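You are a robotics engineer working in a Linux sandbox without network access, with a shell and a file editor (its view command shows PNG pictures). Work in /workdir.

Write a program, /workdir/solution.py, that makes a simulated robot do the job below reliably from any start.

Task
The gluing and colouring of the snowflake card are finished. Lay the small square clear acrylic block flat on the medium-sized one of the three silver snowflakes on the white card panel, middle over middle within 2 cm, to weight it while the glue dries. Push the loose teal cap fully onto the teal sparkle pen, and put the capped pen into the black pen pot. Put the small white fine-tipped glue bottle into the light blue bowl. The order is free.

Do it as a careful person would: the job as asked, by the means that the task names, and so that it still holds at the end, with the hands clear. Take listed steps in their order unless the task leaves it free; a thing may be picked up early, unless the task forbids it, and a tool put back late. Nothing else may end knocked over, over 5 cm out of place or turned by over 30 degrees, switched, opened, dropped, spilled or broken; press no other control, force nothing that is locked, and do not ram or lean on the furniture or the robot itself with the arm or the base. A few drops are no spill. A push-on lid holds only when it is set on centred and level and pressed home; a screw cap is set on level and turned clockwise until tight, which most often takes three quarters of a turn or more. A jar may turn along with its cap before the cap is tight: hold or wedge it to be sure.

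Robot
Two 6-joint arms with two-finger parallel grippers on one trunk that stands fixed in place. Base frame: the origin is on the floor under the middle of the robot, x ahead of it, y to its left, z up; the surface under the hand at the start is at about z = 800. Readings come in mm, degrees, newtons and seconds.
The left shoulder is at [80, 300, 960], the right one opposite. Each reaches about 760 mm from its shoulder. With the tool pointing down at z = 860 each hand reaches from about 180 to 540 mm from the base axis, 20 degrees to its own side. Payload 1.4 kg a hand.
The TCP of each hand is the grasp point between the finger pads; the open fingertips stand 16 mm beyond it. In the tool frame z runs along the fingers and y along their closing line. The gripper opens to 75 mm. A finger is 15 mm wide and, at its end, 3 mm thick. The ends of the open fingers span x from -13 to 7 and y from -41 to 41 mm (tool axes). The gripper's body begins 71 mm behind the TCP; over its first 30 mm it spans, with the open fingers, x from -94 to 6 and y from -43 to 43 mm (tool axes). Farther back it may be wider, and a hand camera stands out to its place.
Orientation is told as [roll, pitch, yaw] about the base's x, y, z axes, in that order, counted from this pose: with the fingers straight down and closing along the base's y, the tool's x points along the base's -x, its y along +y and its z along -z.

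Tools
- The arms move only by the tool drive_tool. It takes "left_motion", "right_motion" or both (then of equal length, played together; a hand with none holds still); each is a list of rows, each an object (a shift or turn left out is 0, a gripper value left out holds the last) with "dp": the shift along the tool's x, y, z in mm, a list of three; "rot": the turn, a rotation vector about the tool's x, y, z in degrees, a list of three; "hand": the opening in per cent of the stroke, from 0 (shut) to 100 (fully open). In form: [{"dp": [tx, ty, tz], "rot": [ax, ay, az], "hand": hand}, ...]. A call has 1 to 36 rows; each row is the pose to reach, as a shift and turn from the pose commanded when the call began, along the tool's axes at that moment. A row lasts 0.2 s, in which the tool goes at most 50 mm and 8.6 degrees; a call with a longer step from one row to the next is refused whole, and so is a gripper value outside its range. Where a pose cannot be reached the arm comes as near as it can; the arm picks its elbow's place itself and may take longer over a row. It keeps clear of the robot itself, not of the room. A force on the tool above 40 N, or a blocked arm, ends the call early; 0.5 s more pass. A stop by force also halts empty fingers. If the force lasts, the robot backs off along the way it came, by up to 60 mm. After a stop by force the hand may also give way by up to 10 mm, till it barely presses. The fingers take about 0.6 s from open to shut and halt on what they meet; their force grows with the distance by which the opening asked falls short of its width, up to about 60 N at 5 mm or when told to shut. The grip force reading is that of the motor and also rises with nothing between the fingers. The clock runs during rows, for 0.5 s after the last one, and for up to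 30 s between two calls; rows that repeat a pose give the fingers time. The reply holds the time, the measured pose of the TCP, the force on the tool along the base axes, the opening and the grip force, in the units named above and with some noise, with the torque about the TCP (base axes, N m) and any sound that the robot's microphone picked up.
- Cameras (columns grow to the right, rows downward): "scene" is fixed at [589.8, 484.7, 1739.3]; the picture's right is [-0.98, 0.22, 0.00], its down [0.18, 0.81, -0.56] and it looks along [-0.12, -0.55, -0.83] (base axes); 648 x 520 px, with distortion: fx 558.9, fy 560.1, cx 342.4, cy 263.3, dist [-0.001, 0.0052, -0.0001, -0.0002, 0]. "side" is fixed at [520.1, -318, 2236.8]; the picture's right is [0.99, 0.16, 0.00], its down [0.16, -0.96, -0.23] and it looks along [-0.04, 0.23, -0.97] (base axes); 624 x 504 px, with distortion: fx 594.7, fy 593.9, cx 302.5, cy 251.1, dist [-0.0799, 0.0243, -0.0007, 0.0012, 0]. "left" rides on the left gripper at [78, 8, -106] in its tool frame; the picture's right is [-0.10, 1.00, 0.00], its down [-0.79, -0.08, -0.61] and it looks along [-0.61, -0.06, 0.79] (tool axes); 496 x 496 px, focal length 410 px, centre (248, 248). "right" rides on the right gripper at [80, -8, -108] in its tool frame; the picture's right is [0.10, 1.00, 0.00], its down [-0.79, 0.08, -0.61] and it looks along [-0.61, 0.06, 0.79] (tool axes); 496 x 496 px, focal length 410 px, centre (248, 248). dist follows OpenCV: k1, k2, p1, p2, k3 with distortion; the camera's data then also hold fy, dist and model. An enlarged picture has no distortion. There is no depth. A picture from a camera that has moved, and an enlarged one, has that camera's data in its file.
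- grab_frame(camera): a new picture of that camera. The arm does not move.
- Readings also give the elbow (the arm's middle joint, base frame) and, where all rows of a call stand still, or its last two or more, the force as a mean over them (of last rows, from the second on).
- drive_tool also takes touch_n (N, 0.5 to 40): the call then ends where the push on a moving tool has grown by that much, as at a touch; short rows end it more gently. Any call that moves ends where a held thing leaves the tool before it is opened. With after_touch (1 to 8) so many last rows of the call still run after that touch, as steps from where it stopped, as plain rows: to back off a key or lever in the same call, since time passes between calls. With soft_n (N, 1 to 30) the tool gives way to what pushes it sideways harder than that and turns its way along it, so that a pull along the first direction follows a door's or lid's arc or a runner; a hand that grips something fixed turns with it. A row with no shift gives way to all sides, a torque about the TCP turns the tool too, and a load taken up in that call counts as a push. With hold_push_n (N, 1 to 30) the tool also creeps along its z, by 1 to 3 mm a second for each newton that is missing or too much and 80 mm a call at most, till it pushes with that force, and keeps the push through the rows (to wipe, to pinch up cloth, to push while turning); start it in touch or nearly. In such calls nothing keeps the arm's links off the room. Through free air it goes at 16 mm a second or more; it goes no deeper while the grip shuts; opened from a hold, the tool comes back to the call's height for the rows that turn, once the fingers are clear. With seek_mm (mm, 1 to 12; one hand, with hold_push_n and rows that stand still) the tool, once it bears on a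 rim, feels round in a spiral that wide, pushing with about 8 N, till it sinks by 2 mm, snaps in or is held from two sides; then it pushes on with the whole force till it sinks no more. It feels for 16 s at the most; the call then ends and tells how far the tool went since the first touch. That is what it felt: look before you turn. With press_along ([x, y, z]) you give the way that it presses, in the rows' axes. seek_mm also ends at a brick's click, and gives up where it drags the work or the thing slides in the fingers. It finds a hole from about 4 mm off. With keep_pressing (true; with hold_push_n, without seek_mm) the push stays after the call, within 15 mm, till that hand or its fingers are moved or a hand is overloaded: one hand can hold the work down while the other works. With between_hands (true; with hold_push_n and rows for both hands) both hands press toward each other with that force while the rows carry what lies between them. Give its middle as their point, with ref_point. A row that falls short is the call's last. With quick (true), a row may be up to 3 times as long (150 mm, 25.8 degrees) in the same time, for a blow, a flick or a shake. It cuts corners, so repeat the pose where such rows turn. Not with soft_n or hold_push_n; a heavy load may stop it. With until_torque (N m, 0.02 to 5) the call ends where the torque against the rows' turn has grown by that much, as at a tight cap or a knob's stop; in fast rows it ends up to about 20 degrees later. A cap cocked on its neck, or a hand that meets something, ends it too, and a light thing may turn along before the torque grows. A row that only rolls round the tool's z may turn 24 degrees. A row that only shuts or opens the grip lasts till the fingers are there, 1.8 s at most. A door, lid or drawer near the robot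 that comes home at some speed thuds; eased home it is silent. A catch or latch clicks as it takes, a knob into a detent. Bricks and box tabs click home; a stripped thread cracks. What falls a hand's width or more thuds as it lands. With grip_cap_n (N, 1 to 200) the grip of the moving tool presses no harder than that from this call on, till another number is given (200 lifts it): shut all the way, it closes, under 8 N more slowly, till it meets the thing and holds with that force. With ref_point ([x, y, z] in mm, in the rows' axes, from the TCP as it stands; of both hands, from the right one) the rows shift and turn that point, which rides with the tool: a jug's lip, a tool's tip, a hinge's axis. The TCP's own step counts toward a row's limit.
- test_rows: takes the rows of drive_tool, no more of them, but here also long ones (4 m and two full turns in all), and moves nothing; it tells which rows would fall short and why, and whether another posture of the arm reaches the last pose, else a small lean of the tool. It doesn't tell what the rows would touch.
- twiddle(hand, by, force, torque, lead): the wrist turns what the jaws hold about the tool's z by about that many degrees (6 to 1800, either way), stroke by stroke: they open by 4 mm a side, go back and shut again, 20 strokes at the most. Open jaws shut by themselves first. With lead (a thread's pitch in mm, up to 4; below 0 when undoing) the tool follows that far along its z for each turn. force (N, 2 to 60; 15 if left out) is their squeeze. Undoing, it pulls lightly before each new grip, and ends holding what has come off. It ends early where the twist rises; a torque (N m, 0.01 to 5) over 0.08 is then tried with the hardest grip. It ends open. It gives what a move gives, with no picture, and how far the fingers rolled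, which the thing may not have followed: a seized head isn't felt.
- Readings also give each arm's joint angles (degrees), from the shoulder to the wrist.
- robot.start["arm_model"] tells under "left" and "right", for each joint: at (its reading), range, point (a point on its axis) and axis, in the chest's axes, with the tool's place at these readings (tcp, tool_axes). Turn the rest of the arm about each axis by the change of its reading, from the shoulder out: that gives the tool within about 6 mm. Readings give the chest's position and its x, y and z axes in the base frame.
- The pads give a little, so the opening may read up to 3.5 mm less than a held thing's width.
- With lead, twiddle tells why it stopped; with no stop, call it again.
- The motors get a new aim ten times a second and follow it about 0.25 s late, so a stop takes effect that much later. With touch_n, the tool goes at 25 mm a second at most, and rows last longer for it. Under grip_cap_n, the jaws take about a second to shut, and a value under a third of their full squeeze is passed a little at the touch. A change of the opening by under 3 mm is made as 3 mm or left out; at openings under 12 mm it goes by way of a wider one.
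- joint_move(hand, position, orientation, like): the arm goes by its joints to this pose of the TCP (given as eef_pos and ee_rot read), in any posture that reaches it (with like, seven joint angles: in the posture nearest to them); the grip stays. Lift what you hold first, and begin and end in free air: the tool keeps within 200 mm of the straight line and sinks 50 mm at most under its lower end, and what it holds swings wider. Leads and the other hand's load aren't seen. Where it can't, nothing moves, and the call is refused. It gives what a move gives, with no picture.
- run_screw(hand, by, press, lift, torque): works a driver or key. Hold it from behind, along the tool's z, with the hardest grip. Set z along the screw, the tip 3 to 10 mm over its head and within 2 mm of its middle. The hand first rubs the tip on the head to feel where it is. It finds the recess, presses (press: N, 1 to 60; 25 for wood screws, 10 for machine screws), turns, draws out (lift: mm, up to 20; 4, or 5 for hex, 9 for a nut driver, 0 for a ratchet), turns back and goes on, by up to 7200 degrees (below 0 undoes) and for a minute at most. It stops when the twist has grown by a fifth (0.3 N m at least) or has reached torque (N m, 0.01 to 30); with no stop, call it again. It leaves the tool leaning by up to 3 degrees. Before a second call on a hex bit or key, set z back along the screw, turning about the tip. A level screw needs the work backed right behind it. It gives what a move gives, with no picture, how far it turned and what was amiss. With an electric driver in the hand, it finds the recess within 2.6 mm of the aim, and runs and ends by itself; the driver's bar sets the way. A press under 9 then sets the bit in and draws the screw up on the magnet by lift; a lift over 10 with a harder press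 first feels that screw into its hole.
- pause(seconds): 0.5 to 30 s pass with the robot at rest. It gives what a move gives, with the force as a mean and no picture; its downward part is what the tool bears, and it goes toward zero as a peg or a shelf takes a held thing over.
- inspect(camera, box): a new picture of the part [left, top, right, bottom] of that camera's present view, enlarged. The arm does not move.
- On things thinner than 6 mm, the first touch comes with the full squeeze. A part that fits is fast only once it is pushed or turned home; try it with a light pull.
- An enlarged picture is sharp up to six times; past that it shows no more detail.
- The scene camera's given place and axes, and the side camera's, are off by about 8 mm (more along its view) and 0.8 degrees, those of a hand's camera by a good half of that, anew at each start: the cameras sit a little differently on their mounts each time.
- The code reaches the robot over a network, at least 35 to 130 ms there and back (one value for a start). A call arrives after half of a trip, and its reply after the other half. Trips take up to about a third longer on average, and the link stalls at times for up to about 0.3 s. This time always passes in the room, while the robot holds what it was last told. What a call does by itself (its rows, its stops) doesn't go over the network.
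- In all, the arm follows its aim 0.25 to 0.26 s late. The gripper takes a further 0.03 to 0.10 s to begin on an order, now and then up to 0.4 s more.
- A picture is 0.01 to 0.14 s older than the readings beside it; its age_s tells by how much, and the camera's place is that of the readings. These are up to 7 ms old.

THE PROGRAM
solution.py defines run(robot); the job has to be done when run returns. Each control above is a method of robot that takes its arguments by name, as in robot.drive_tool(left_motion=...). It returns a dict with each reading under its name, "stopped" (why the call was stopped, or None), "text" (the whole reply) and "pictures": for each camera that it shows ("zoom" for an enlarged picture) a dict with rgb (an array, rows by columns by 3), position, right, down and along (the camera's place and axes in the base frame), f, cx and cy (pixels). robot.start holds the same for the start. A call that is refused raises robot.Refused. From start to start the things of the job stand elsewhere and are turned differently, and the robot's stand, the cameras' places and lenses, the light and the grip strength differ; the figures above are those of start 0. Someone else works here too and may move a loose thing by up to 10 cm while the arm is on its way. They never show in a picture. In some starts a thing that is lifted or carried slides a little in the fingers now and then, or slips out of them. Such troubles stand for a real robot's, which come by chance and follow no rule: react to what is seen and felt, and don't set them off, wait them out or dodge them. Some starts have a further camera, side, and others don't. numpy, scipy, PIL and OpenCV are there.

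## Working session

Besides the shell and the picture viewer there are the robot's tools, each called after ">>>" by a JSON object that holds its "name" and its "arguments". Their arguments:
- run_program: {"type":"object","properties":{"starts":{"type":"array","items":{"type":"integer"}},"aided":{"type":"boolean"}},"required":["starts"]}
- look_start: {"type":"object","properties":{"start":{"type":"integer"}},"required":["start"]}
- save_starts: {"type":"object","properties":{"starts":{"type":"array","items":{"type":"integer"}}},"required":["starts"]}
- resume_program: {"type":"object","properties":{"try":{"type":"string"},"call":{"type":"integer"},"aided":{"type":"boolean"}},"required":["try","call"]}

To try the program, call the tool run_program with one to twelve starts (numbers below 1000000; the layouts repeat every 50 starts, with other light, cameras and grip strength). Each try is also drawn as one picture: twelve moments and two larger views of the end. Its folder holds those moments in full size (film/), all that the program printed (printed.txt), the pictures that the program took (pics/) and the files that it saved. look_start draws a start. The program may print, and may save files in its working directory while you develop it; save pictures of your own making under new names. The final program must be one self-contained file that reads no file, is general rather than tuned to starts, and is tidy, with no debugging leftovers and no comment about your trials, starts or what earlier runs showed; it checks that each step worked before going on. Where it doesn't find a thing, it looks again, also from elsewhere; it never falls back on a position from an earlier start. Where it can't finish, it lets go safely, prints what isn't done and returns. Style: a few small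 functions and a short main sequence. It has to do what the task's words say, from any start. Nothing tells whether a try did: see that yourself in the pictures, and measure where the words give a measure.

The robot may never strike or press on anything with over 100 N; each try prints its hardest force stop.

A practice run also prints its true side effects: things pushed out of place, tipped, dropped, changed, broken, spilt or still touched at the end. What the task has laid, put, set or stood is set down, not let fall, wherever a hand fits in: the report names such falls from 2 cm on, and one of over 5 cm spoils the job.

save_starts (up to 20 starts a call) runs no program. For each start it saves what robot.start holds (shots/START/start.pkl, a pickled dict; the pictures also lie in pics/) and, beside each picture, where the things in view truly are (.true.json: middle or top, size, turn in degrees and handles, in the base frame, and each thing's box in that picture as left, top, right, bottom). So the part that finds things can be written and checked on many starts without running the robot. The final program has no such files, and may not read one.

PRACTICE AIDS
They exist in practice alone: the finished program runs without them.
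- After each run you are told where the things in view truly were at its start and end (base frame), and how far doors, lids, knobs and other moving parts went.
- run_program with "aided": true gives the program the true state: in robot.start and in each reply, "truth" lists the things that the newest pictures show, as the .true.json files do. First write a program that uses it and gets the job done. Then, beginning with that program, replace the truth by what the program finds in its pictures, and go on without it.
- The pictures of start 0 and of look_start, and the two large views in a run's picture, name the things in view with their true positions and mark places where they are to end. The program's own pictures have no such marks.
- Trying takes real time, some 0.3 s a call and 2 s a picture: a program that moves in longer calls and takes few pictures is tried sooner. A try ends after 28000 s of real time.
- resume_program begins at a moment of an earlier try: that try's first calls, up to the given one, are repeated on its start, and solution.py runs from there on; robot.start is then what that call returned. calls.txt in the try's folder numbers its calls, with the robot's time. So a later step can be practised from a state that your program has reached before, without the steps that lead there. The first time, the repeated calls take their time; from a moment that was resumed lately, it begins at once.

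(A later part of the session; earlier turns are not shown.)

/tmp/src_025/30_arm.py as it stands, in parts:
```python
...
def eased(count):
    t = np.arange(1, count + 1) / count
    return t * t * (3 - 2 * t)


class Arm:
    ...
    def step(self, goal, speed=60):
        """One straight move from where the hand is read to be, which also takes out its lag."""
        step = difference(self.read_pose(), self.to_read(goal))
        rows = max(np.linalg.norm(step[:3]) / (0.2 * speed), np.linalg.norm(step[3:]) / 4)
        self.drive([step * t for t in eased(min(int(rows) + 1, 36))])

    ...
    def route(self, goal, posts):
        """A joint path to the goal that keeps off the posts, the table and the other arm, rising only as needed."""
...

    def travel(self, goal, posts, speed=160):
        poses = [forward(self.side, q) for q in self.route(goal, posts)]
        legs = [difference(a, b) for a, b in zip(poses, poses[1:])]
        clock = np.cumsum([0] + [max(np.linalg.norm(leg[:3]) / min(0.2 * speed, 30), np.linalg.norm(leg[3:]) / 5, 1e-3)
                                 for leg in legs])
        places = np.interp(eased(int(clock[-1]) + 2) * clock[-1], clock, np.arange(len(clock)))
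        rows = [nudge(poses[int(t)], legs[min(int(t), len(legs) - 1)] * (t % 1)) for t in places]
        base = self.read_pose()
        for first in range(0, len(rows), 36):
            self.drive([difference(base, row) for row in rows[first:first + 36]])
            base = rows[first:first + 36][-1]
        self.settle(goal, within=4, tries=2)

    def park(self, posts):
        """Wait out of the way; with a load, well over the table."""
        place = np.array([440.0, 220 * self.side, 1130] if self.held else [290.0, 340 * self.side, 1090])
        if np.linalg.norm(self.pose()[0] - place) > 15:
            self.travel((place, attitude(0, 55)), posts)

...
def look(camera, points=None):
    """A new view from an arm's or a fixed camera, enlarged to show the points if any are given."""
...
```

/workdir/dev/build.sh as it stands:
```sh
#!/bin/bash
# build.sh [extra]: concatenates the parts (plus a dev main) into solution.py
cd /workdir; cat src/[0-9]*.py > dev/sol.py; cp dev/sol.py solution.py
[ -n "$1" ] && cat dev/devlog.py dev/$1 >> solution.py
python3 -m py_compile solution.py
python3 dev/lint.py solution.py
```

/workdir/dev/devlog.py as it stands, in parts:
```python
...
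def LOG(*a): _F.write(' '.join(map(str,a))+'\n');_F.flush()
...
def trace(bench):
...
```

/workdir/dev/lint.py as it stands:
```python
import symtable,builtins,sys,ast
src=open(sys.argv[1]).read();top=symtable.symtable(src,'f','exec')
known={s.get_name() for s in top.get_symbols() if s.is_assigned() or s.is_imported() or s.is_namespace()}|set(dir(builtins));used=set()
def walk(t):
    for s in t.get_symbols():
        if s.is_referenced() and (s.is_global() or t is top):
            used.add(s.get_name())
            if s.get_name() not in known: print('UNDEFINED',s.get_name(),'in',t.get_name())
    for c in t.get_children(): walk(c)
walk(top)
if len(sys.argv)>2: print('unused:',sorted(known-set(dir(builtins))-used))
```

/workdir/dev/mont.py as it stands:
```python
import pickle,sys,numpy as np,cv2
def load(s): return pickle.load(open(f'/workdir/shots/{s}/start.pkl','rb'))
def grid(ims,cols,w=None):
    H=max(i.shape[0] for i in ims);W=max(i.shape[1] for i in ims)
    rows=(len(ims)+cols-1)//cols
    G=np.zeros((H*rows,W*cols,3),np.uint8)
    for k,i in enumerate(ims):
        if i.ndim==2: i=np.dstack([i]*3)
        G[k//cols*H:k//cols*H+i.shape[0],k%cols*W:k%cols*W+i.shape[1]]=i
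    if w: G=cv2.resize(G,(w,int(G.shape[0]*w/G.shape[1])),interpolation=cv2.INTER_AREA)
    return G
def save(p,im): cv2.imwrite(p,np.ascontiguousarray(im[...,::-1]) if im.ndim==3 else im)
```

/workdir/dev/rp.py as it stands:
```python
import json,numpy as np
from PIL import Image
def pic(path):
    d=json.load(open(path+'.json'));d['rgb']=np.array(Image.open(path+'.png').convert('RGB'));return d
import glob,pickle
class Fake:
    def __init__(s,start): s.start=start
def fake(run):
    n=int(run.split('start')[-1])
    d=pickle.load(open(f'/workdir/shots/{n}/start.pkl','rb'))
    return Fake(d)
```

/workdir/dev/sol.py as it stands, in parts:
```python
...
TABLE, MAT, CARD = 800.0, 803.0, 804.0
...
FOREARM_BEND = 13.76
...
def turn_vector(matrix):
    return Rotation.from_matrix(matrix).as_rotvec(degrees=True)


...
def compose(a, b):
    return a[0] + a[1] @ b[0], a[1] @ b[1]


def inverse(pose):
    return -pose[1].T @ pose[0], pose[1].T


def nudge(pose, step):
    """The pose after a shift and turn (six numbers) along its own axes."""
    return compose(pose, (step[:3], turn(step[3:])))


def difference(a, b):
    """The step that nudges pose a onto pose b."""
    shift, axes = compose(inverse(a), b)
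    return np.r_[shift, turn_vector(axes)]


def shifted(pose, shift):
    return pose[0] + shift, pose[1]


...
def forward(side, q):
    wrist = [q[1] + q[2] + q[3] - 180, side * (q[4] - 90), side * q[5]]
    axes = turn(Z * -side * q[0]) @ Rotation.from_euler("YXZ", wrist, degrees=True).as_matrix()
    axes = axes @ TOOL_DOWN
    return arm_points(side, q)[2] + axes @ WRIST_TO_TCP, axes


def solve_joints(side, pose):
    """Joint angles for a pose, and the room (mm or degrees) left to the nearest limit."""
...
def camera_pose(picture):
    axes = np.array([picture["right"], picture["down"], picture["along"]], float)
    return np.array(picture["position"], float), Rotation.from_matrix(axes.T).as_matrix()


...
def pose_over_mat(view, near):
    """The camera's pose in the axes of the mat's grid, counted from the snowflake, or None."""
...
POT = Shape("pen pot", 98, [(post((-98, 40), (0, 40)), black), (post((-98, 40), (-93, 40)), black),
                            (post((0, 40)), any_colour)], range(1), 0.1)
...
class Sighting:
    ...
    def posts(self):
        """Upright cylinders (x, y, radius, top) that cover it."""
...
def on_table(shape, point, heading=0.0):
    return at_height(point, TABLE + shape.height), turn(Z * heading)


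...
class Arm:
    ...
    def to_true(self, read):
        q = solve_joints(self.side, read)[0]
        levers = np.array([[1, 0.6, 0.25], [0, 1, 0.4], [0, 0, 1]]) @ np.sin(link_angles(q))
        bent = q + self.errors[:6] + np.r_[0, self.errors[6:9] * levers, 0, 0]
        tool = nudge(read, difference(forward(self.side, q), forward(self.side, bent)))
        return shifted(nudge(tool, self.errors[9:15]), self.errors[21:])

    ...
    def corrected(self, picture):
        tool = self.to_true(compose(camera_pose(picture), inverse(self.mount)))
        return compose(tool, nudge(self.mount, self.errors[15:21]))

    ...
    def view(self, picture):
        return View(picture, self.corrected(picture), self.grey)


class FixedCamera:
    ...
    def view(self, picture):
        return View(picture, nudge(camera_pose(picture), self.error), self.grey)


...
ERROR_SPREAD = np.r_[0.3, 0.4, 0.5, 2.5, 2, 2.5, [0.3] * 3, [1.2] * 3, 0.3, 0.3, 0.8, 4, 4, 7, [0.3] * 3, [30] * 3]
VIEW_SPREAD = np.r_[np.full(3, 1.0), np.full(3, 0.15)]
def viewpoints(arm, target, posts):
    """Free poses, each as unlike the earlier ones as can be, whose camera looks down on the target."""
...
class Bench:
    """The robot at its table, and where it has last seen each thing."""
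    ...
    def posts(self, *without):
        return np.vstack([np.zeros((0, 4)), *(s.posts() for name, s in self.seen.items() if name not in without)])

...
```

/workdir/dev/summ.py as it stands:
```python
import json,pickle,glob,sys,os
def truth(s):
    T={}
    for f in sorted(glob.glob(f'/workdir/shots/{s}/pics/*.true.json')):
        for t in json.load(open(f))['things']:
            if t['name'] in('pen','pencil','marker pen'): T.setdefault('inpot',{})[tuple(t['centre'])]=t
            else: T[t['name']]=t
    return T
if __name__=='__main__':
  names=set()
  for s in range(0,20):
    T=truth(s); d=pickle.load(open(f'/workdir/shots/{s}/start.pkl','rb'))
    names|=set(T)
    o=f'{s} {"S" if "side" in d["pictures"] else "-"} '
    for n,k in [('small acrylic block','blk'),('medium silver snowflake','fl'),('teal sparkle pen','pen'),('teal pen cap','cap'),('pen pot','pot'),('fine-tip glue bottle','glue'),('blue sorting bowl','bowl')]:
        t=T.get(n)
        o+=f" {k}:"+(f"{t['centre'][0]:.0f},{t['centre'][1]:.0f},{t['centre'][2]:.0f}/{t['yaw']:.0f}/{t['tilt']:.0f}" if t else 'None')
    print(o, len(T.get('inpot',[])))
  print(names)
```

```bash
cd /workdir; cut -c1-220 runs/027_start11/log.txt | head -24
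```

```text
91.8 [567.8, 206.5, 1001.7] [46.1, 0.2, -105.9] [15.2, 16.0, 0.0, 98.2, 19.7, 89.6, -90.6] [149.1, 275.9, 1214.0] [-1.5, 1.1, -1.5] [-0.05, -0.09, -0.08]
time: 91.8
left_eef_pos: [567.8, 206.5, 1001.7]
left_ee_rot: [46.1, 0.2, -105.9]
left_force: [-1.5, 1.1, -1.5]
left_ft_torque: [-0.05, -0.09, -0.08]
left_grip_width: 75.0
left_gripper_force: 0.1
left_joint angles: [15.2, 16.0, 0.0, 98.2, 19.7, 89.6, -90.6]
left_elbow: [149.1, 275.9, 1214.0]
right_eef_pos: [290.3, -340.3, 1088.5]
right_ee_rot: [-0.2, -35.1, -0.2]
right_force: [-0.6, 1.2, -2.2]
right_ft_torque: [-0.03, -0.04, -0.04]
right_grip_width: 75.0
right_gripper_force: 0.0
right_joint angles: [-13.0, -25.3, 0.0, 102.6, 68.2, 82.8, -10.6]
right_elbow: [-30.0, -279.0, 1198.8]
left joints al
93.0 [564.5, 207.3, 996.0] [45.0, 0.1, -105.9] [15.2, 16.0, 0.0, 98.7, 20.2, 89.6, -90.6] [150.0, 276.0, 1213.9] [-5.4, 1.8, -2.1] [-0.03, -0.08, -0.07]
94.2 [566.1, 206.9, 999.5] [45.5, 0.2, -105.9] [15.2, 16.0, 0.0, 98.3, 20.2, 89.6, -90.6] [150.0, 276.0, 1213.9] [-4.1, 0.1, -2.7] [-0.06, -0.05, -0.03]
95.7 [566.2, 206.8, 999.6] [45.5, 0.2, -105.9] [15.2, 16.0, 0.0, 98.3, 20.2, 89.6, -90.6] [150.0, 276.0, 1213.9] [-5.1, 1.9, -2.9] [-0.09, -0.07, -0.09]
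97.2 [566.2, 206.8, 999.8] [45.6, 0.2, -105.9] [15.2, 16.0, 0.0, 98.2, 20.2, 89.6, -90.6] [150.0, 276.0, 1213.9] [-4.9, 2.8, -3.1] [-0.01, -0.12, -0.03]
98.8 [566.3, 206.7, 999.9] [45.6, 0.2, -105.9] [15.2, 16.0, 0.0, 98.2, 20.2, 89.6, -90.6] [150.0, 276.0, 1213.9] [-4.4, 1.0, -2.6] [-0.07, -0.08, -0.06]
```

View /workdir/runs/027_start11/seq.png

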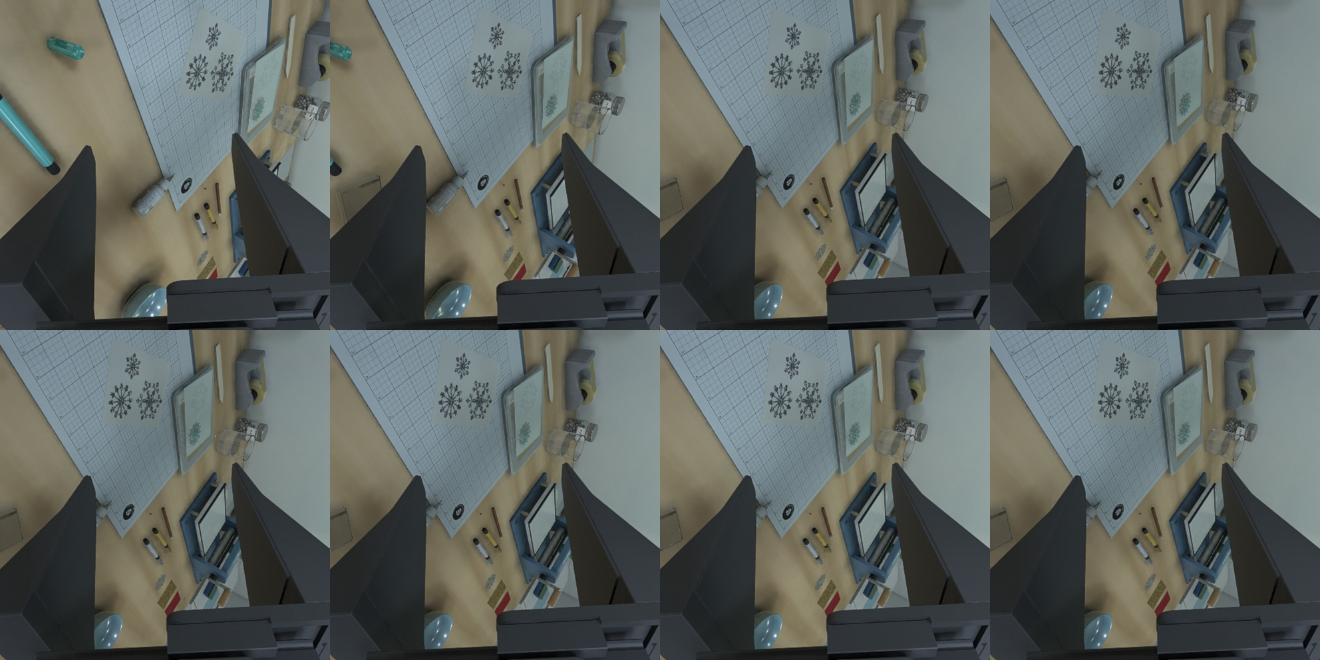

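```bash
cd /workdir
python3 - <<'E'
import glob,pickle,numpy as np
np.set_printoptions(precision=1,suppress=True,linewidth=200)
seen={}
for f in sorted(glob.glob('/workdir/runs/02[3-6]*/state.pkl')): seen[int(f.split('start')[-1].split('/')[0])]=pickle.load(open(f,'rb'))['errors']
for s,E in sorted(seen.items()): print(s,*[f'{e[3:6]} sag{e[6:9]} sh{e[21:]}' for e in E])
def sub(path,a,b,cnt=1):
    s=open(path).read();assert a in s,(path,a);open(path,'w').write(s.replace(a,b,cnt))
A='src/30_arm.py'
sub(A,'''        poses = [forward(self.side, q) for q in self.route(goal, posts)]
        legs = [difference(a, b) for a, b in zip(poses, poses[1:])]
        clock = np.cumsum([0] + [max(np.linalg.norm(leg[:3]) / min(0.2 * speed, 30), np.linalg.norm(leg[3:]) / 5, 1e-3)
                                 for leg in legs])
        places = np.interp(eased(int(clock[-1]) + 2) * clock[-1], clock, np.arange(len(clock)))
        rows = [nudge(poses[int(t)], legs[min(int(t), len(legs) - 1)] * (t % 1)) for t in places]
''','''        """Follow a free route, slowly where the arm is stretched, and let the hand come to rest."""
        path = self.route(goal, posts)
        poses = [forward(self.side, q) for q in path]
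        legs = np.array([difference(a, b) for a, b in zip(poses, poses[1:])])
        stretch = 1 / np.sin(np.radians(np.clip(path[:, 2] - FOREARM_BEND, 18, 90)))
        spans = np.linalg.norm(legs[:, :3], axis=1) / 30, np.linalg.norm(legs[:, 3:], axis=1) / 5, 15 * abs(np.diff(stretch))
        clock = np.cumsum(np.r_[0, np.max(spans, axis=0) + 1e-3])
        places = np.interp(eased(int(clock[-1]) + 2) * clock[-1], clock, np.arange(len(clock)))
        rows = [nudge(poses[int(t)], legs[min(int(t), len(legs) - 1)] * (t % 1)) for t in places] + 6 * poses[-1:]
''')
sub(A,'def travel(self, goal, posts, speed=160):','def travel(self, goal, posts):')
E
cat > dev/m_r.py <<'E'
def run(robot):
    bench=Bench(robot);L=bench.left;trace(bench)
    for arm in bench.arms: arm.step(shifted(arm.pose(), Z * (TABLE + 190 - arm.pose()[0][2])), speed=120)
    bench.park();flake=np.array([727,103,804.]);posts=Sighting(POT,on_table(POT,[424,323])).posts()+[0,0,20,0];P=[]
    for pose in islice(viewpoints(L,flake,posts),14):
        try: L.travel(pose,posts)
        except Trouble as e: LOG(e)
        a=look(L).picture;L.readings.update(robot.pause(seconds=4));b=look(L).picture;P.append((a,b,L.readings['left_joint angles']));LOG(L.readings['time'],P[-1][2])
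    pickle.dump(P,open('P.pkl','wb'))
E
dev/build.sh m_r.py
```

```text
0 [ 2.6  1.5 -0.4] sag[0.  0.  0.2] sh[10.8 -3.1 -3.3] [-0.9  0.5  0.8] sag[ 0.1  0.1 -0. ] sh[-0.5  1.2  3.2]
1 [ 0.2  2.5 -0. ] sag[-0.1  0.1  0.2] sh[ 0.9 -4.7 -0.8] [-1.3  1.1  4. ] sag[ 0.2 -0.  -0.1] sh[-5.4 -3.6  0.6]
2 [-2.9  1.6 -1.9] sag[-0.   0.2  0.1] sh[-9.3 -4.2  2. ] [1.6 2.1 0. ] sag[0.2 0.  0.1] sh[ 7.3  3.9 -0.3]
3 [-0.2  2.8 -3.7] sag[0.2 0.1 0.2] sh[ 0.2 -7.7  2.3] [4.8 0.7 1.8] sag[0.1 0.1 0.1] sh[21.9 -1.6 -3.3]
4 [ 0.1 -1.3 -1.7] sag[ 0.1 -0.   0.1] sh[ 2.1  1.5 -0.8] [ 1.5  0.7 -3.3] sag[0.2 0.1 0.1] sh[7.8 4.  0.5]
5 [ 3.7 -0.3 -2.4] sag[ 0.2 -0.1  0.1] sh[13.4 -0.2 -2.3] [ 1.2 -0.7  0.3] sag[0.  0.  0.1] sh[ 6.4 -1.   0.2]
6 [-1.6  2.   0.3] sag[ 0. -0. -0.] sh[-7.8 -3.4 -0. ] [-2.3  0.8  3.3] sag[0.2 0.  0. ] sh[-8.7 -3.3  2.9]
7 [ 2.   1.1 -0.9] sag[ 0.2 -0.   0.2] sh[ 8.2 -3.4 -0.2] [-3.9 -0.6 -2.4] sag[0.1 0.2 0.1] sh[-13.    0.1   4.6]
8 [-1.6 -1.2  1.4] sag[ 0.3 -0.1  0. ] sh[-6.7  3.2  1.4] [-0.9 -1.1 -0. ] sag[ 0.2 -0.   0. ] sh[-4.3 -1.  -0.3]
10 [0.1 0.5 1.3] sag[-0.1  0.1  0.1] sh[ 0.5 -0.8 -1.2] [ 1.2 -1.2  1. ] sag[-0.   0.1  0.1] sh[ 7.2 -3.9 -0.6]
11 [-5.  -0.8  2.8] sag[-2.1  0.5  0.6] sh[-24.5   4.7 -21.6] [ 0.1 -0.3 -1. ] sag[ 0.1 -0.  -0. ] sh[1.6 0.5 0.7]
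12 [-0.4 -1.2  1.8] sag[-0.2  0.1 -0.1] sh[ 3.1  4.  -1.7] [-1.4  1.5 -0.7] sag[0.  0.1 0.1] sh[-3.1  4.4  2.5]
13 [ 0.3  0.9 -0.7] sag[0.1 0.  0.1] sh[ 2.2 -0.5 -0.6] [-4.3  0.8  1.3] sag[0.2 0.  0. ] sh[-17.5  -1.1   3.8]
UNDEFINED MOUTH in mouth_is_near
```

>>> {"name": "run_program", "arguments": {"starts": [11], "aided": true}}

```text
start 11: the program ran to its end; ended at 205 s after 82 calls; force stops 0; side effects: none; picture: runs/028_start11/film.png
truly, at the start (base frame, mm): small acrylic block middle [492.0, 82.0, 805.0], turned -117.0 degrees; medium silver snowflake middle [727.0, 103.0, 804.0], turned -88.0 degrees; teal sparkle pen middle [495.0, 199.0, 806.0], turned -90.0 degrees; pen pot middle [424.0, 323.0, 849.0], turned -99.0 degrees; fine-tip glue bottle middle [575.0, -20.0, 812.0], turned -90.0 degrees; blue sorting bowl middle [455.0, -242.0, 821.0], turned 102.0 degrees; pencil middle [449.0, 303.0, 889.0], turned 142.0 degrees; pen middle [451.0, 332.0, 875.0], turned -163.0 degrees; pen middle [419.0, 295.0, 875.0], turned 83.0 degrees; marker pen middle [429.0, 339.0, 871.0], turned 7.0 degrees; pen middle [398.0, 312.0, 875.0], turned 21.0 degrees; pencil middle [399.0, 343.0, 889.0], turned -37.0 degrees; teal pen cap middle [560.0, 230.0, 820.0], turned -90.0 degrees; large acrylic block middle [655.0, 375.0, 806.0], turned -82.0 degrees; white background card middle [670.0, 500.0, 800.0], turned -94.0 degrees; silver sparkle pen middle [664.0, -268.0, 806.0], turned 95.0 degrees
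truly, at the end (base frame, mm): small acrylic block middle [492.0, 82.0, 805.0], turned -117.0 degrees; medium silver snowflake middle [727.0, 103.0, 804.0], turned -88.0 degrees; teal sparkle pen middle [495.0, 199.0, 806.0], turned -90.0 degrees; pen pot middle [424.0, 323.0, 849.0], turned -99.0 degrees; fine-tip glue bottle middle [575.0, -20.0, 812.0], turned -90.0 degrees; blue sorting bowl middle [455.0, -242.0, 821.0], turned 102.0 degrees; pencil middle [449.0, 303.0, 889.0], turned 142.0 degrees; teal pen cap middle [560.0, 230.0, 820.0], turned -90.0 degrees; pen middle [419.0, 295.0, 875.0], turned 83.0 degrees; pen middle [451.0, 332.0, 875.0], turned -163.0 degrees; pen middle [398.0, 312.0, 875.0], turned 21.0 degrees; marker pen middle [429.0, 339.0, 871.0], turned 7.0 degrees; pencil middle [399.0, 343.0, 889.0], turned -37.0 degrees; glue nozzle middle [615.0, -20.0, 812.0], turned -90.0 degrees; small silver snowflake middle [769.0, 133.0, 804.0], turned -67.0 degrees; white card panel middle [768.0, 95.0, 804.0], turned -129.0 degrees
```

```bash
cd /workdir/dev; grep -v '^[0-9]' ../runs/028_start11/log.txt | cut -c1-200; cat > k14.py <<'E'
from kept import *
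b=Bench(fake('start11'));L=b.left;P=pickle.load(open('/workdir/runs/028_start11/P.pkl','rb'))
E=np.zeros(24);E[3:6]=-8,-0.7,3.4;E[21]=-30
mat=(np.array([727,103,804.]),np.eye(3));S=[]
for a,c,q in P:
    L.errors=E;o=[pose_over_mat(L.view(p),mat[0]) for p in (a,c)]
    if o[1] is None: print('none',q);continue
    t=compose(mat,o[1]);S.append((q,c,t))
    if o[0] is not None: print(np.round(q),'transient',difference(camera_pose(a),compose(mat,o[0]))-difference(camera_pose(c),t))
pickle.dump(S,open('/tmp/s11.pkl','wb'))
def fit(spread,tag,S):
    def mis(x):
        L.errors=x;return np.concatenate([x/spread,(L.to_true(L.home)[0]-L.home[0])/2]+[difference(L.corrected(p),t)/VIEW_SPREAD for n,p,t in S])
    x=least_squares(mis,np.zeros(24)).x;x=least_squares(mis,x,loss='soft_l1',f_scale=2).x;mis(x);print(tag,x)
s=ERROR_SPREAD.copy();s[3:6]=4
fit(s,'bent',[x for x in S if x[0][3]>55])
for q,p,t in S:
    tool=compose(t,inverse(nudge(L.mount,L.errors[15:21])));read=compose(camera_pose(p),inverse(L.mount));est=L.to_true(read)
    print(np.round(q),'tcp miss',tool[0]-est[0],turn_vector(tool[1]@est[1].T),'dq',solve_joints(1,tool)[0]-solve_joints(1,read)[0])
E
python3 k14.py
```

```text
  TEXT left left hand out of reach, approached as far as the arm can: row 3 (row 3: joint 4 at its end (1 is at the shoulder); short by 32.0 mm and 0.0 degrees)
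[16. 30.  0. 65. 51. 90. -1.] transient [ 0.5 -0.6  0.3 -0.1 -0.1 -0. ]
[ 35.  49.   0.  52.  51. 127. 109.] transient [-0.2 -0.1  0.  -0.   0.   0.1]
[ -7.  52.   0.  39.  66.  51. -85.] transient [-1.5 -1.5  1.2 -0.1  0.2  0. ]
[ 46.  43.   0.  72.  45. 132. -27.] transient [ 0.6 -1.3  0.9 -0.1 -0.   0. ]
[-8. 49.  0. 44. 63. 50. 35.] transient [ 0.3  0.   0.1  0.  -0.  -0. ]
[ 16.  15.   0.  99.  21.  90. -89.] transient [ 0.2  1.  -1.   0.  -0.1 -0. ]
[11. 61.  0. 44. 30. 86. 86.] transient [-0.  -0.2  0.7  0.   0.   0. ]
[ 23.  62.   0.  44.  30.  95. -86.] transient [-1.  -0.4  0.7  0.   0.2 -0. ]
[ 31.  22.   0.  90.  29. 114.  56.] transient [ 0.2  0.3 -0.1  0.  -0.  -0. ]
[ 21.  66.   0.  32.  46. 120.  35.] transient [ 1.9  0.7 -0.6  0.  -0.2 -0.1]
[ 33.  50.   0.  33.  77. 104. -26.] transient [-0.2  0.8 -0.1  0.1  0.  -0. ]
[ 30.  34.   0.  80.  26. 113. -65.] transient [-0.1  0.1  0.2  0.   0.   0. ]
[  6.  33.   0.  62.  60.  64. -45.] transient [-1.2  0.3  0.2 -0.  -0.  -0. ]
none [15.9, 14.4, 0.0, 101.0, 19.8, 89.7, 29.6]
bent [  0.   -0.3   0.1  -7.8  -0.3   4.   -0.1   0.   -0.   -0.   -0.4   0.1  -0.2  -0.1  -0.    1.7  -3.7  -0.    0.    0.1   0.1 -34.    5.8   0.9]
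[16. 30.  0. 65. 51. 90. -1.] tcp miss [ 0.3  1.1 -0. ] [-0.1  0.   0.1] dq [  0.5  -9.2  12.7 -11.7   0.2   4.4]
[ 35.  49.   0.  52.  51. 127. 109.] tcp miss [-2.2  3.7 -2.3] [ 0.   0.1 -0. ] dq [  1.5 -10.3  17.  -13.7   0.6   5.6]
[ -7.  52.   0.  39.  66.  51. -85.] tcp miss [-7.2 -0.9 -3.1] [-0.1  0.1  0.1] dq [ -1.2 -14.5  24.9 -17.9  -1.    2.9]
[ 46.  43.   0.  72.  45. 132. -27.] tcp miss [ 0.1  1.4 -0.6] [0.1 0.  0.1] dq [ 2.6 -6.4 10.  -9.6  1.   7.1]
[-8. 49.  0. 44. 63. 50. 35.] tcp miss [-4.4 -1.8 -2.3] [-0.1 -0.1 -0. ] dq [ -1.  -12.6  21.1 -15.9  -0.8   2.8]
[ 16.  15.   0.  99.  21.  90. -89.] tcp miss [0.7 0.1 0.1] [-0.2 -0.1  0.1] dq [ 0.6 -7.7  9.  -9.7  0.1  4.6]
[11. 61.  0. 44. 30. 86. 86.] tcp miss [-11.5   1.2  -2.9] [ 0.1  0.2 -0.1] dq [  0.2 -14.6  26.4 -19.6  -0.1   4. ]
[ 23.  62.   0.  44.  30.  95. -86.] tcp miss [-8.7  6.1 -2.2] [0.2 0.5 0.1] dq [  0.7 -13.9  25.2 -19.1   0.2   4.4]
[ 31.  22.   0.  90.  29. 114.  56.] tcp miss [ 0.  -0.6  0.1] [ 0.1 -0.1 -0.1] dq [ 2.  -7.1  8.5 -8.9  1.3  5.3]
[ 21.  66.   0.  32.  46. 120.  35.] tcp miss [-19.6   6.   -6.4] [-0.   0.2 -0.1] dq [  1.  -19.4  36.6 -24.8   0.3   4.7]
[ 33.  50.   0.  33.  77. 104. -26.] tcp miss [-6.9  6.6 -7.9] [-0.1 -0.   0.2] dq [  1.6 -16.5  29.4 -20.7   0.6   5.6]
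[ 30.  34.   0.  80.  26. 113. -65.] tcp miss [-1.2 -1.   0.2] [ 0.1  0.1 -0.2] dq [  1.8  -7.7  11.  -11.    0.9   5.1]
[  6.  33.   0.  62.  60.  64. -45.] tcp miss [ 0.1 -0.6  0.5] [ 0.1 -0.1  0. ] dq [ -0.1  -9.6  13.7 -12.3  -0.2   3.9]
```

```bash
cd /workdir; ls; wc -l src/*.py; cat dev/build.sh; cat src/00_head.py src/10_geometry.py src/20_pictures.py
```

```text
__pycache__
dev
pics
runs
shots
solution.py
src
start0
v
   25 src/00_head.py
  111 src/10_geometry.py
  143 src/20_pictures.py
  211 src/25_things.py
  230 src/30_arm.py
   75 src/40_calib.py
  107 src/50_bench.py
  246 src/60_handling.py
  253 src/70_pen.py
   43 src/80_main.py
 1444 total
#!/bin/bash
# build.sh [extra]: concatenates the parts (plus a dev main) into solution.py
cd /workdir; cat src/[0-9]*.py > dev/sol.py; cp dev/sol.py solution.py
[ -n "$1" ] && cat dev/devlog.py dev/$1 >> solution.py
python3 -m py_compile solution.py
python3 dev/lint.py solution.py
"""Weight the snowflake with the block, cap the teal pen and pot it, put the glue in the bowl.

Lengths are in mm and angles in degrees, in the base frame. A pose is (position, tool axes).
"""
from contextlib import suppress
from dataclasses import dataclass, replace
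from functools import lru_cache
from itertools import islice, product

import cv2
import numpy as np
from scipy import ndimage, signal
from scipy.optimize import least_squares
from scipy.spatial.distance import cdist
from scipy.spatial.transform import Rotation

X, Y, Z = np.eye(3)
TABLE, MAT, CARD = 800.0, 803.0, 804.0
GRID_PITCH = 25.4


class Trouble(Exception):
    """A step did not work out."""


# ---------------------------------------------------------------- geometry

SIDES = {"left": 1, "right": -1}
TOOL_DOWN = np.diag([-1.0, 1.0, -1.0])
LINKS = np.array([264.0, 252.24, 74.0])
FOREARM_BEND = 13.76
WRIST_TO_TCP = np.array([44.0, 0.0, 166.3])
JOINT_MIN = np.array([-148, -88, 2, -88, 2, -118])
JOINT_MAX = np.array([173, 118, 175, 88, 178, 118])
JOINT_STIFFNESS = np.array([80, 80, 80, 10, 10, 10])  # N m per radian


def unit(v):
    return v / np.linalg.norm(v)


def turn(vector):
    return Rotation.from_rotvec(vector, degrees=True).as_matrix()


def turn_vector(matrix):
    return Rotation.from_matrix(matrix).as_rotvec(degrees=True)


def level(heading):
    return np.array([np.cos(np.radians(heading)), np.sin(np.radians(heading)), 0.0])


def bearing(v):
    return np.degrees(np.arctan2(v[1], v[0]))


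def attitude(heading, pitch, roll=0.0):
    """Tool axes with the fingers pointing along heading, pitch degrees below level."""
    return turn(Z * heading) @ turn(Y * (pitch - 90)) @ turn(Z * roll) @ TOOL_DOWN


def compose(a, b):
    return a[0] + a[1] @ b[0], a[1] @ b[1]


def inverse(pose):
    return -pose[1].T @ pose[0], pose[1].T


def nudge(pose, step):
    """The pose after a shift and turn (six numbers) along its own axes."""
    return compose(pose, (step[:3], turn(step[3:])))


def difference(a, b):
    """The step that nudges pose a onto pose b."""
    shift, axes = compose(inverse(a), b)
    return np.r_[shift, turn_vector(axes)]


def shifted(pose, shift):
    return pose[0] + shift, pose[1]


def placed(pose, points):
    return points @ pose[1].T + pose[0]


def turn_onto(a, b):
    """The shortest turn that takes direction a to direction b."""
    return Rotation.align_vectors([b], [a])[0].as_matrix()


def link_angles(q):
    return np.radians([q[1], q[1] + q[2] - FOREARM_BEND, q[1] + q[2] + q[3]])


def arm_points(side, q):
    """Elbow, wrist pitch joint and wrist yaw joint."""
    angles = link_angles(q)
    out, up = 20 + np.cumsum(LINKS * np.sin(angles)), np.cumsum(LINKS * np.cos(angles))
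    return [60, 300 * side, 960] + np.outer(out, level(-side * q[0])) + np.outer(up, Z)


def forward(side, q):
    wrist = [q[1] + q[2] + q[3] - 180, side * (q[4] - 90), side * q[5]]
    axes = turn(Z * -side * q[0]) @ Rotation.from_euler("YXZ", wrist, degrees=True).as_matrix()
    axes = axes @ TOOL_DOWN
    return arm_points(side, q)[2] + axes @ WRIST_TO_TCP, axes


def solve_joints(side, pose):
    """Joint angles for a pose, and the room (mm or degrees) left to the nearest limit."""
    wrist = pose[0] - pose[1] @ WRIST_TO_TCP - [60, 300 * side, 960]
    swing = bearing(wrist)
    local = turn(Z * -swing) @ pose[1] @ TOOL_DOWN
    pitch, yaw, roll = Rotation.from_matrix(local).as_euler("YXZ", degrees=True)
    out = np.hypot(*wrist[:2]) - 20 + LINKS[2] * np.sin(np.radians(pitch))
    up = wrist[2] + LINKS[2] * np.cos(np.radians(pitch))
    a, b, span = LINKS[0], LINKS[1], np.hypot(out, up)
    bend = np.arccos(np.clip((span**2 - a**2 - b**2) / (2 * a * b), -1, 1))
    shoulder = np.degrees(np.arctan2(out, up) - np.arctan2(b * np.sin(bend), a + b * np.cos(bend)))
    elbow = np.degrees(bend) + FOREARM_BEND
    q = np.array([-side * swing, shoulder, elbow, pitch + 180 - shoulder - elbow,
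                  90 + side * yaw, side * roll])
    return q, min(a + b - span, *(q - JOINT_MIN), *(JOINT_MAX - q))


def yielding(side, pose, force):
    """How far, in degrees, each soft joint gives under a force at the TCP."""
    q = solve_joints(side, pose)[0]
    levers = np.array([forward(side, q + step)[0] - forward(side, q - step)[0] for step in 0.5 * np.eye(6)])
    return np.degrees(np.degrees(levers) / 1000 @ force / JOINT_STIFFNESS)


# ---------------------------------------------------------------- pictures

def camera_pose(picture):
    axes = np.array([picture["right"], picture["down"], picture["along"]], float)
    return np.array(picture["position"], float), Rotation.from_matrix(axes.T).as_matrix()


@dataclass
class View:
    """A picture with its camera's corrected pose and its colour for the grey of the mat."""
    picture: dict
    pose: tuple
    grey: np.ndarray

    def nudged(self, step):
        return View(self.picture, nudge(self.pose, step), self.grey)

    def project(self, points):
        local = (points - self.pose[0]) @ self.pose[1]
        depth = np.maximum(local[..., 2], 1.0)
        x, y, p = local[..., 0] / depth, local[..., 1] / depth, self.picture
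        k1, k2, p1, p2, k3 = p.get("dist", np.zeros(5))
        r2 = x * x + y * y
        gain = 1 + r2 * (k1 + r2 * (k2 + r2 * k3))
        u = x * gain + 2 * p1 * x * y + p2 * (r2 + 2 * x * x)
        v = y * gain + 2 * p2 * x * y + p1 * (r2 + 2 * y * y)
        return np.stack([p["cx"] + p["f"] * u, p["cy"] + p.get("fy", p["f"]) * v], axis=-1)

    def sample(self, points):
        """Log colours, relative to the mat, at a grid of points, and which of them are in view."""
        rgb = self.picture["rgb"]
        pixels = (self.project(points) - 0.5).astype(np.float32)
        seen = ((pixels > 0) & (pixels < np.array(rgb.shape[1::-1]) - 1)).all(axis=-1)
        colour = cv2.remap(np.ascontiguousarray(rgb), pixels[..., 0], pixels[..., 1],
                           cv2.INTER_LINEAR, borderMode=cv2.BORDER_REPLICATE)
        return np.log((colour + 8.0) / (self.grey + 8.0)).astype(np.float32), seen


def patch(middle, half, step, along=X, across=Y):
    """A grid of points in a plane: columns run along the first direction, rows along the second."""
    u, v = (np.arange(-round(h / step), round(h / step) + 1) * step for h in np.broadcast_to(half, 2))
    return middle + u[None, :, None] * along + v[:, None, None] * across


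def at_height(point, z):
    return np.array([point[0], point[1], z], float)


def teal(colour):
    return colour[..., 1] - colour[..., 0]


def peak(score):
    return np.unravel_index(np.argmax(score), score.shape)


def averaged(image, kernel):
    return signal.fftconvolve(image, kernel / abs(kernel).sum(), "same")


def find_flake(view, near, half):
    """The medium silver snowflake: untinted spokes all round, out to 25 mm, then bare card."""
    points = patch(at_height(near, CARD), half, 1.0)
    colour, seen = view.sample(points)
    light = np.clip(160 + 50 * colour.mean(axis=2), 0, 255)
    ink = np.clip((light - cv2.medianBlur(light.astype(np.uint8), 41)) / 50, -0.2, 0.2) * seen
    y, x = np.mgrid[-31:32, -31:32]
    radius = np.hypot(x, y)
    disc, ring = (radius > 9) & (radius < 25), (radius > 27) & (radius < 31)
    star = disc * np.exp(12j * np.arctan2(y, x))
    spokes = np.maximum(abs(averaged(ink, star)), abs(averaged(abs(ink), star)))
    inside, beyond = averaged(abs(ink), disc) + 0.01, averaged(abs(ink), ring)
    tint = averaged(teal(colour), disc) - averaged(teal(colour), ring)
    score = spokes / np.sqrt(inside) * np.clip(1.3 - beyond / inside, 0, 1) * np.clip(1.5 - 30 * tint, 0, 1)
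    return points[peak(score)], score.max()


def grid_crossings(view, near):
    """Where the heavy lines of the mat's inch grid seem to cross."""
    points = patch(at_height(near, MAT), 200, 0.5)
    colour, seen = view.sample(points)
    light = colour.mean(axis=2)
    ridges = [ndimage.gaussian_filter(light, sigma, order=order)
              for sigma, order in (((2.0, 9), (2, 0)), ((9, 2.0), (0, 2)))]
    score = np.minimum(*ridges) * ndimage.minimum_filter(seen, 25)
    return points[(score == ndimage.maximum_filter(score, 61)) & (score > 0.001)]


def fit_lattice(points):
    """The mapping from the points to grid cells that most of them agree with, and those points."""
    best = None, np.zeros(len(points), bool)
    seeds = points[np.argsort(np.linalg.norm(points - np.median(points, axis=0), axis=1))[:20]]
    for seed, pitch in product(seeds, GRID_PITCH * np.array([0.8, 0.9, 1, 1.12, 1.25, 1.4])):
        mapping = np.vstack([np.c_[np.eye(2), -seed] / pitch, Z])
        for reach, slack in ((1.8, 0.2), (2.8, 0.15), (4, 0.1), (6, 0.08), (16, 0.06), (16, 0.04)):
            cells = cv2.perspectiveTransform(points[None], mapping)[0]
            good = (abs(cells - cells.round()).max(axis=1) < slack) & (np.linalg.norm(cells, axis=1) < reach)
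            if good.sum() < 6 or min(np.ptp(cells[good].round(), axis=0)) < 1:
                break
            if reach < 4:
                mapping[:2] = np.linalg.lstsq(np.c_[points[good], np.ones(good.sum())], cells[good].round(), rcond=None)[0].T
            else:
                mapping = cv2.findHomography(points[good], cells[good].round())[0]
            if mapping is None:
                break
        else:
            best = max(best, (mapping, good), key=lambda fit: fit[1].sum())
    return best


def pose_over_mat(view, near):
    """The camera's pose in the axes of the mat's grid, counted from the snowflake, or None."""
    crossings = grid_crossings(view, near)
    mapping, good = fit_lattice(crossings[:, :2]) if len(crossings) else (None, [])
    if sum(good) < 20:
        return None
    cells = cv2.perspectiveTransform(np.vstack([near, crossings[good]])[None, :, :2], mapping)[0]
    marks = at_height(near, MAT) + np.c_[(cells[1:].round() - cells[0]) * GRID_PITCH, np.zeros(sum(good))]
    pixels = view.project(crossings[good])
    fit = least_squares(lambda step: (view.nudged(step).project(marks) - pixels).ravel(),
                        np.zeros(6), loss="soft_l1", f_scale=0.5)
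    flake, score = find_flake(view.nudged(fit.x), near, 110)
    return shifted(nudge(view.pose, fit.x), -flake) if score > 0.06 else None


def mat_colour(view, flake):
    colour, seen = view.sample(patch(at_height(flake, MAT), 90, 3.0))
    return np.exp(np.median(colour[seen], axis=0)) * (view.grey + 8) - 8


def fingertip_pixels(pictures):
    """The tips of the open fingers, which alone stay dark in all of a hand camera's pictures."""
    light = np.max([p["rgb"] for p in pictures], axis=(0, 3)).astype(np.float32)
    tips = []
    for left in (90, 290):
        window = cv2.GaussianBlur(light, (0, 0), 0.8)[160:320, left:left + 120]
        limit = (np.percentile(window[-30:], 15) + np.median(window[:25])) / 2
        labels = ndimage.label(window < limit)[0]
        rows, columns = np.nonzero(labels == np.argmax(np.bincount(labels[-1])[1:]) + 1)
        tips.append([left + columns[rows <= rows.min() + 3].mean() + 0.5, 160 + rows.min()])
    return np.array(tips)
```

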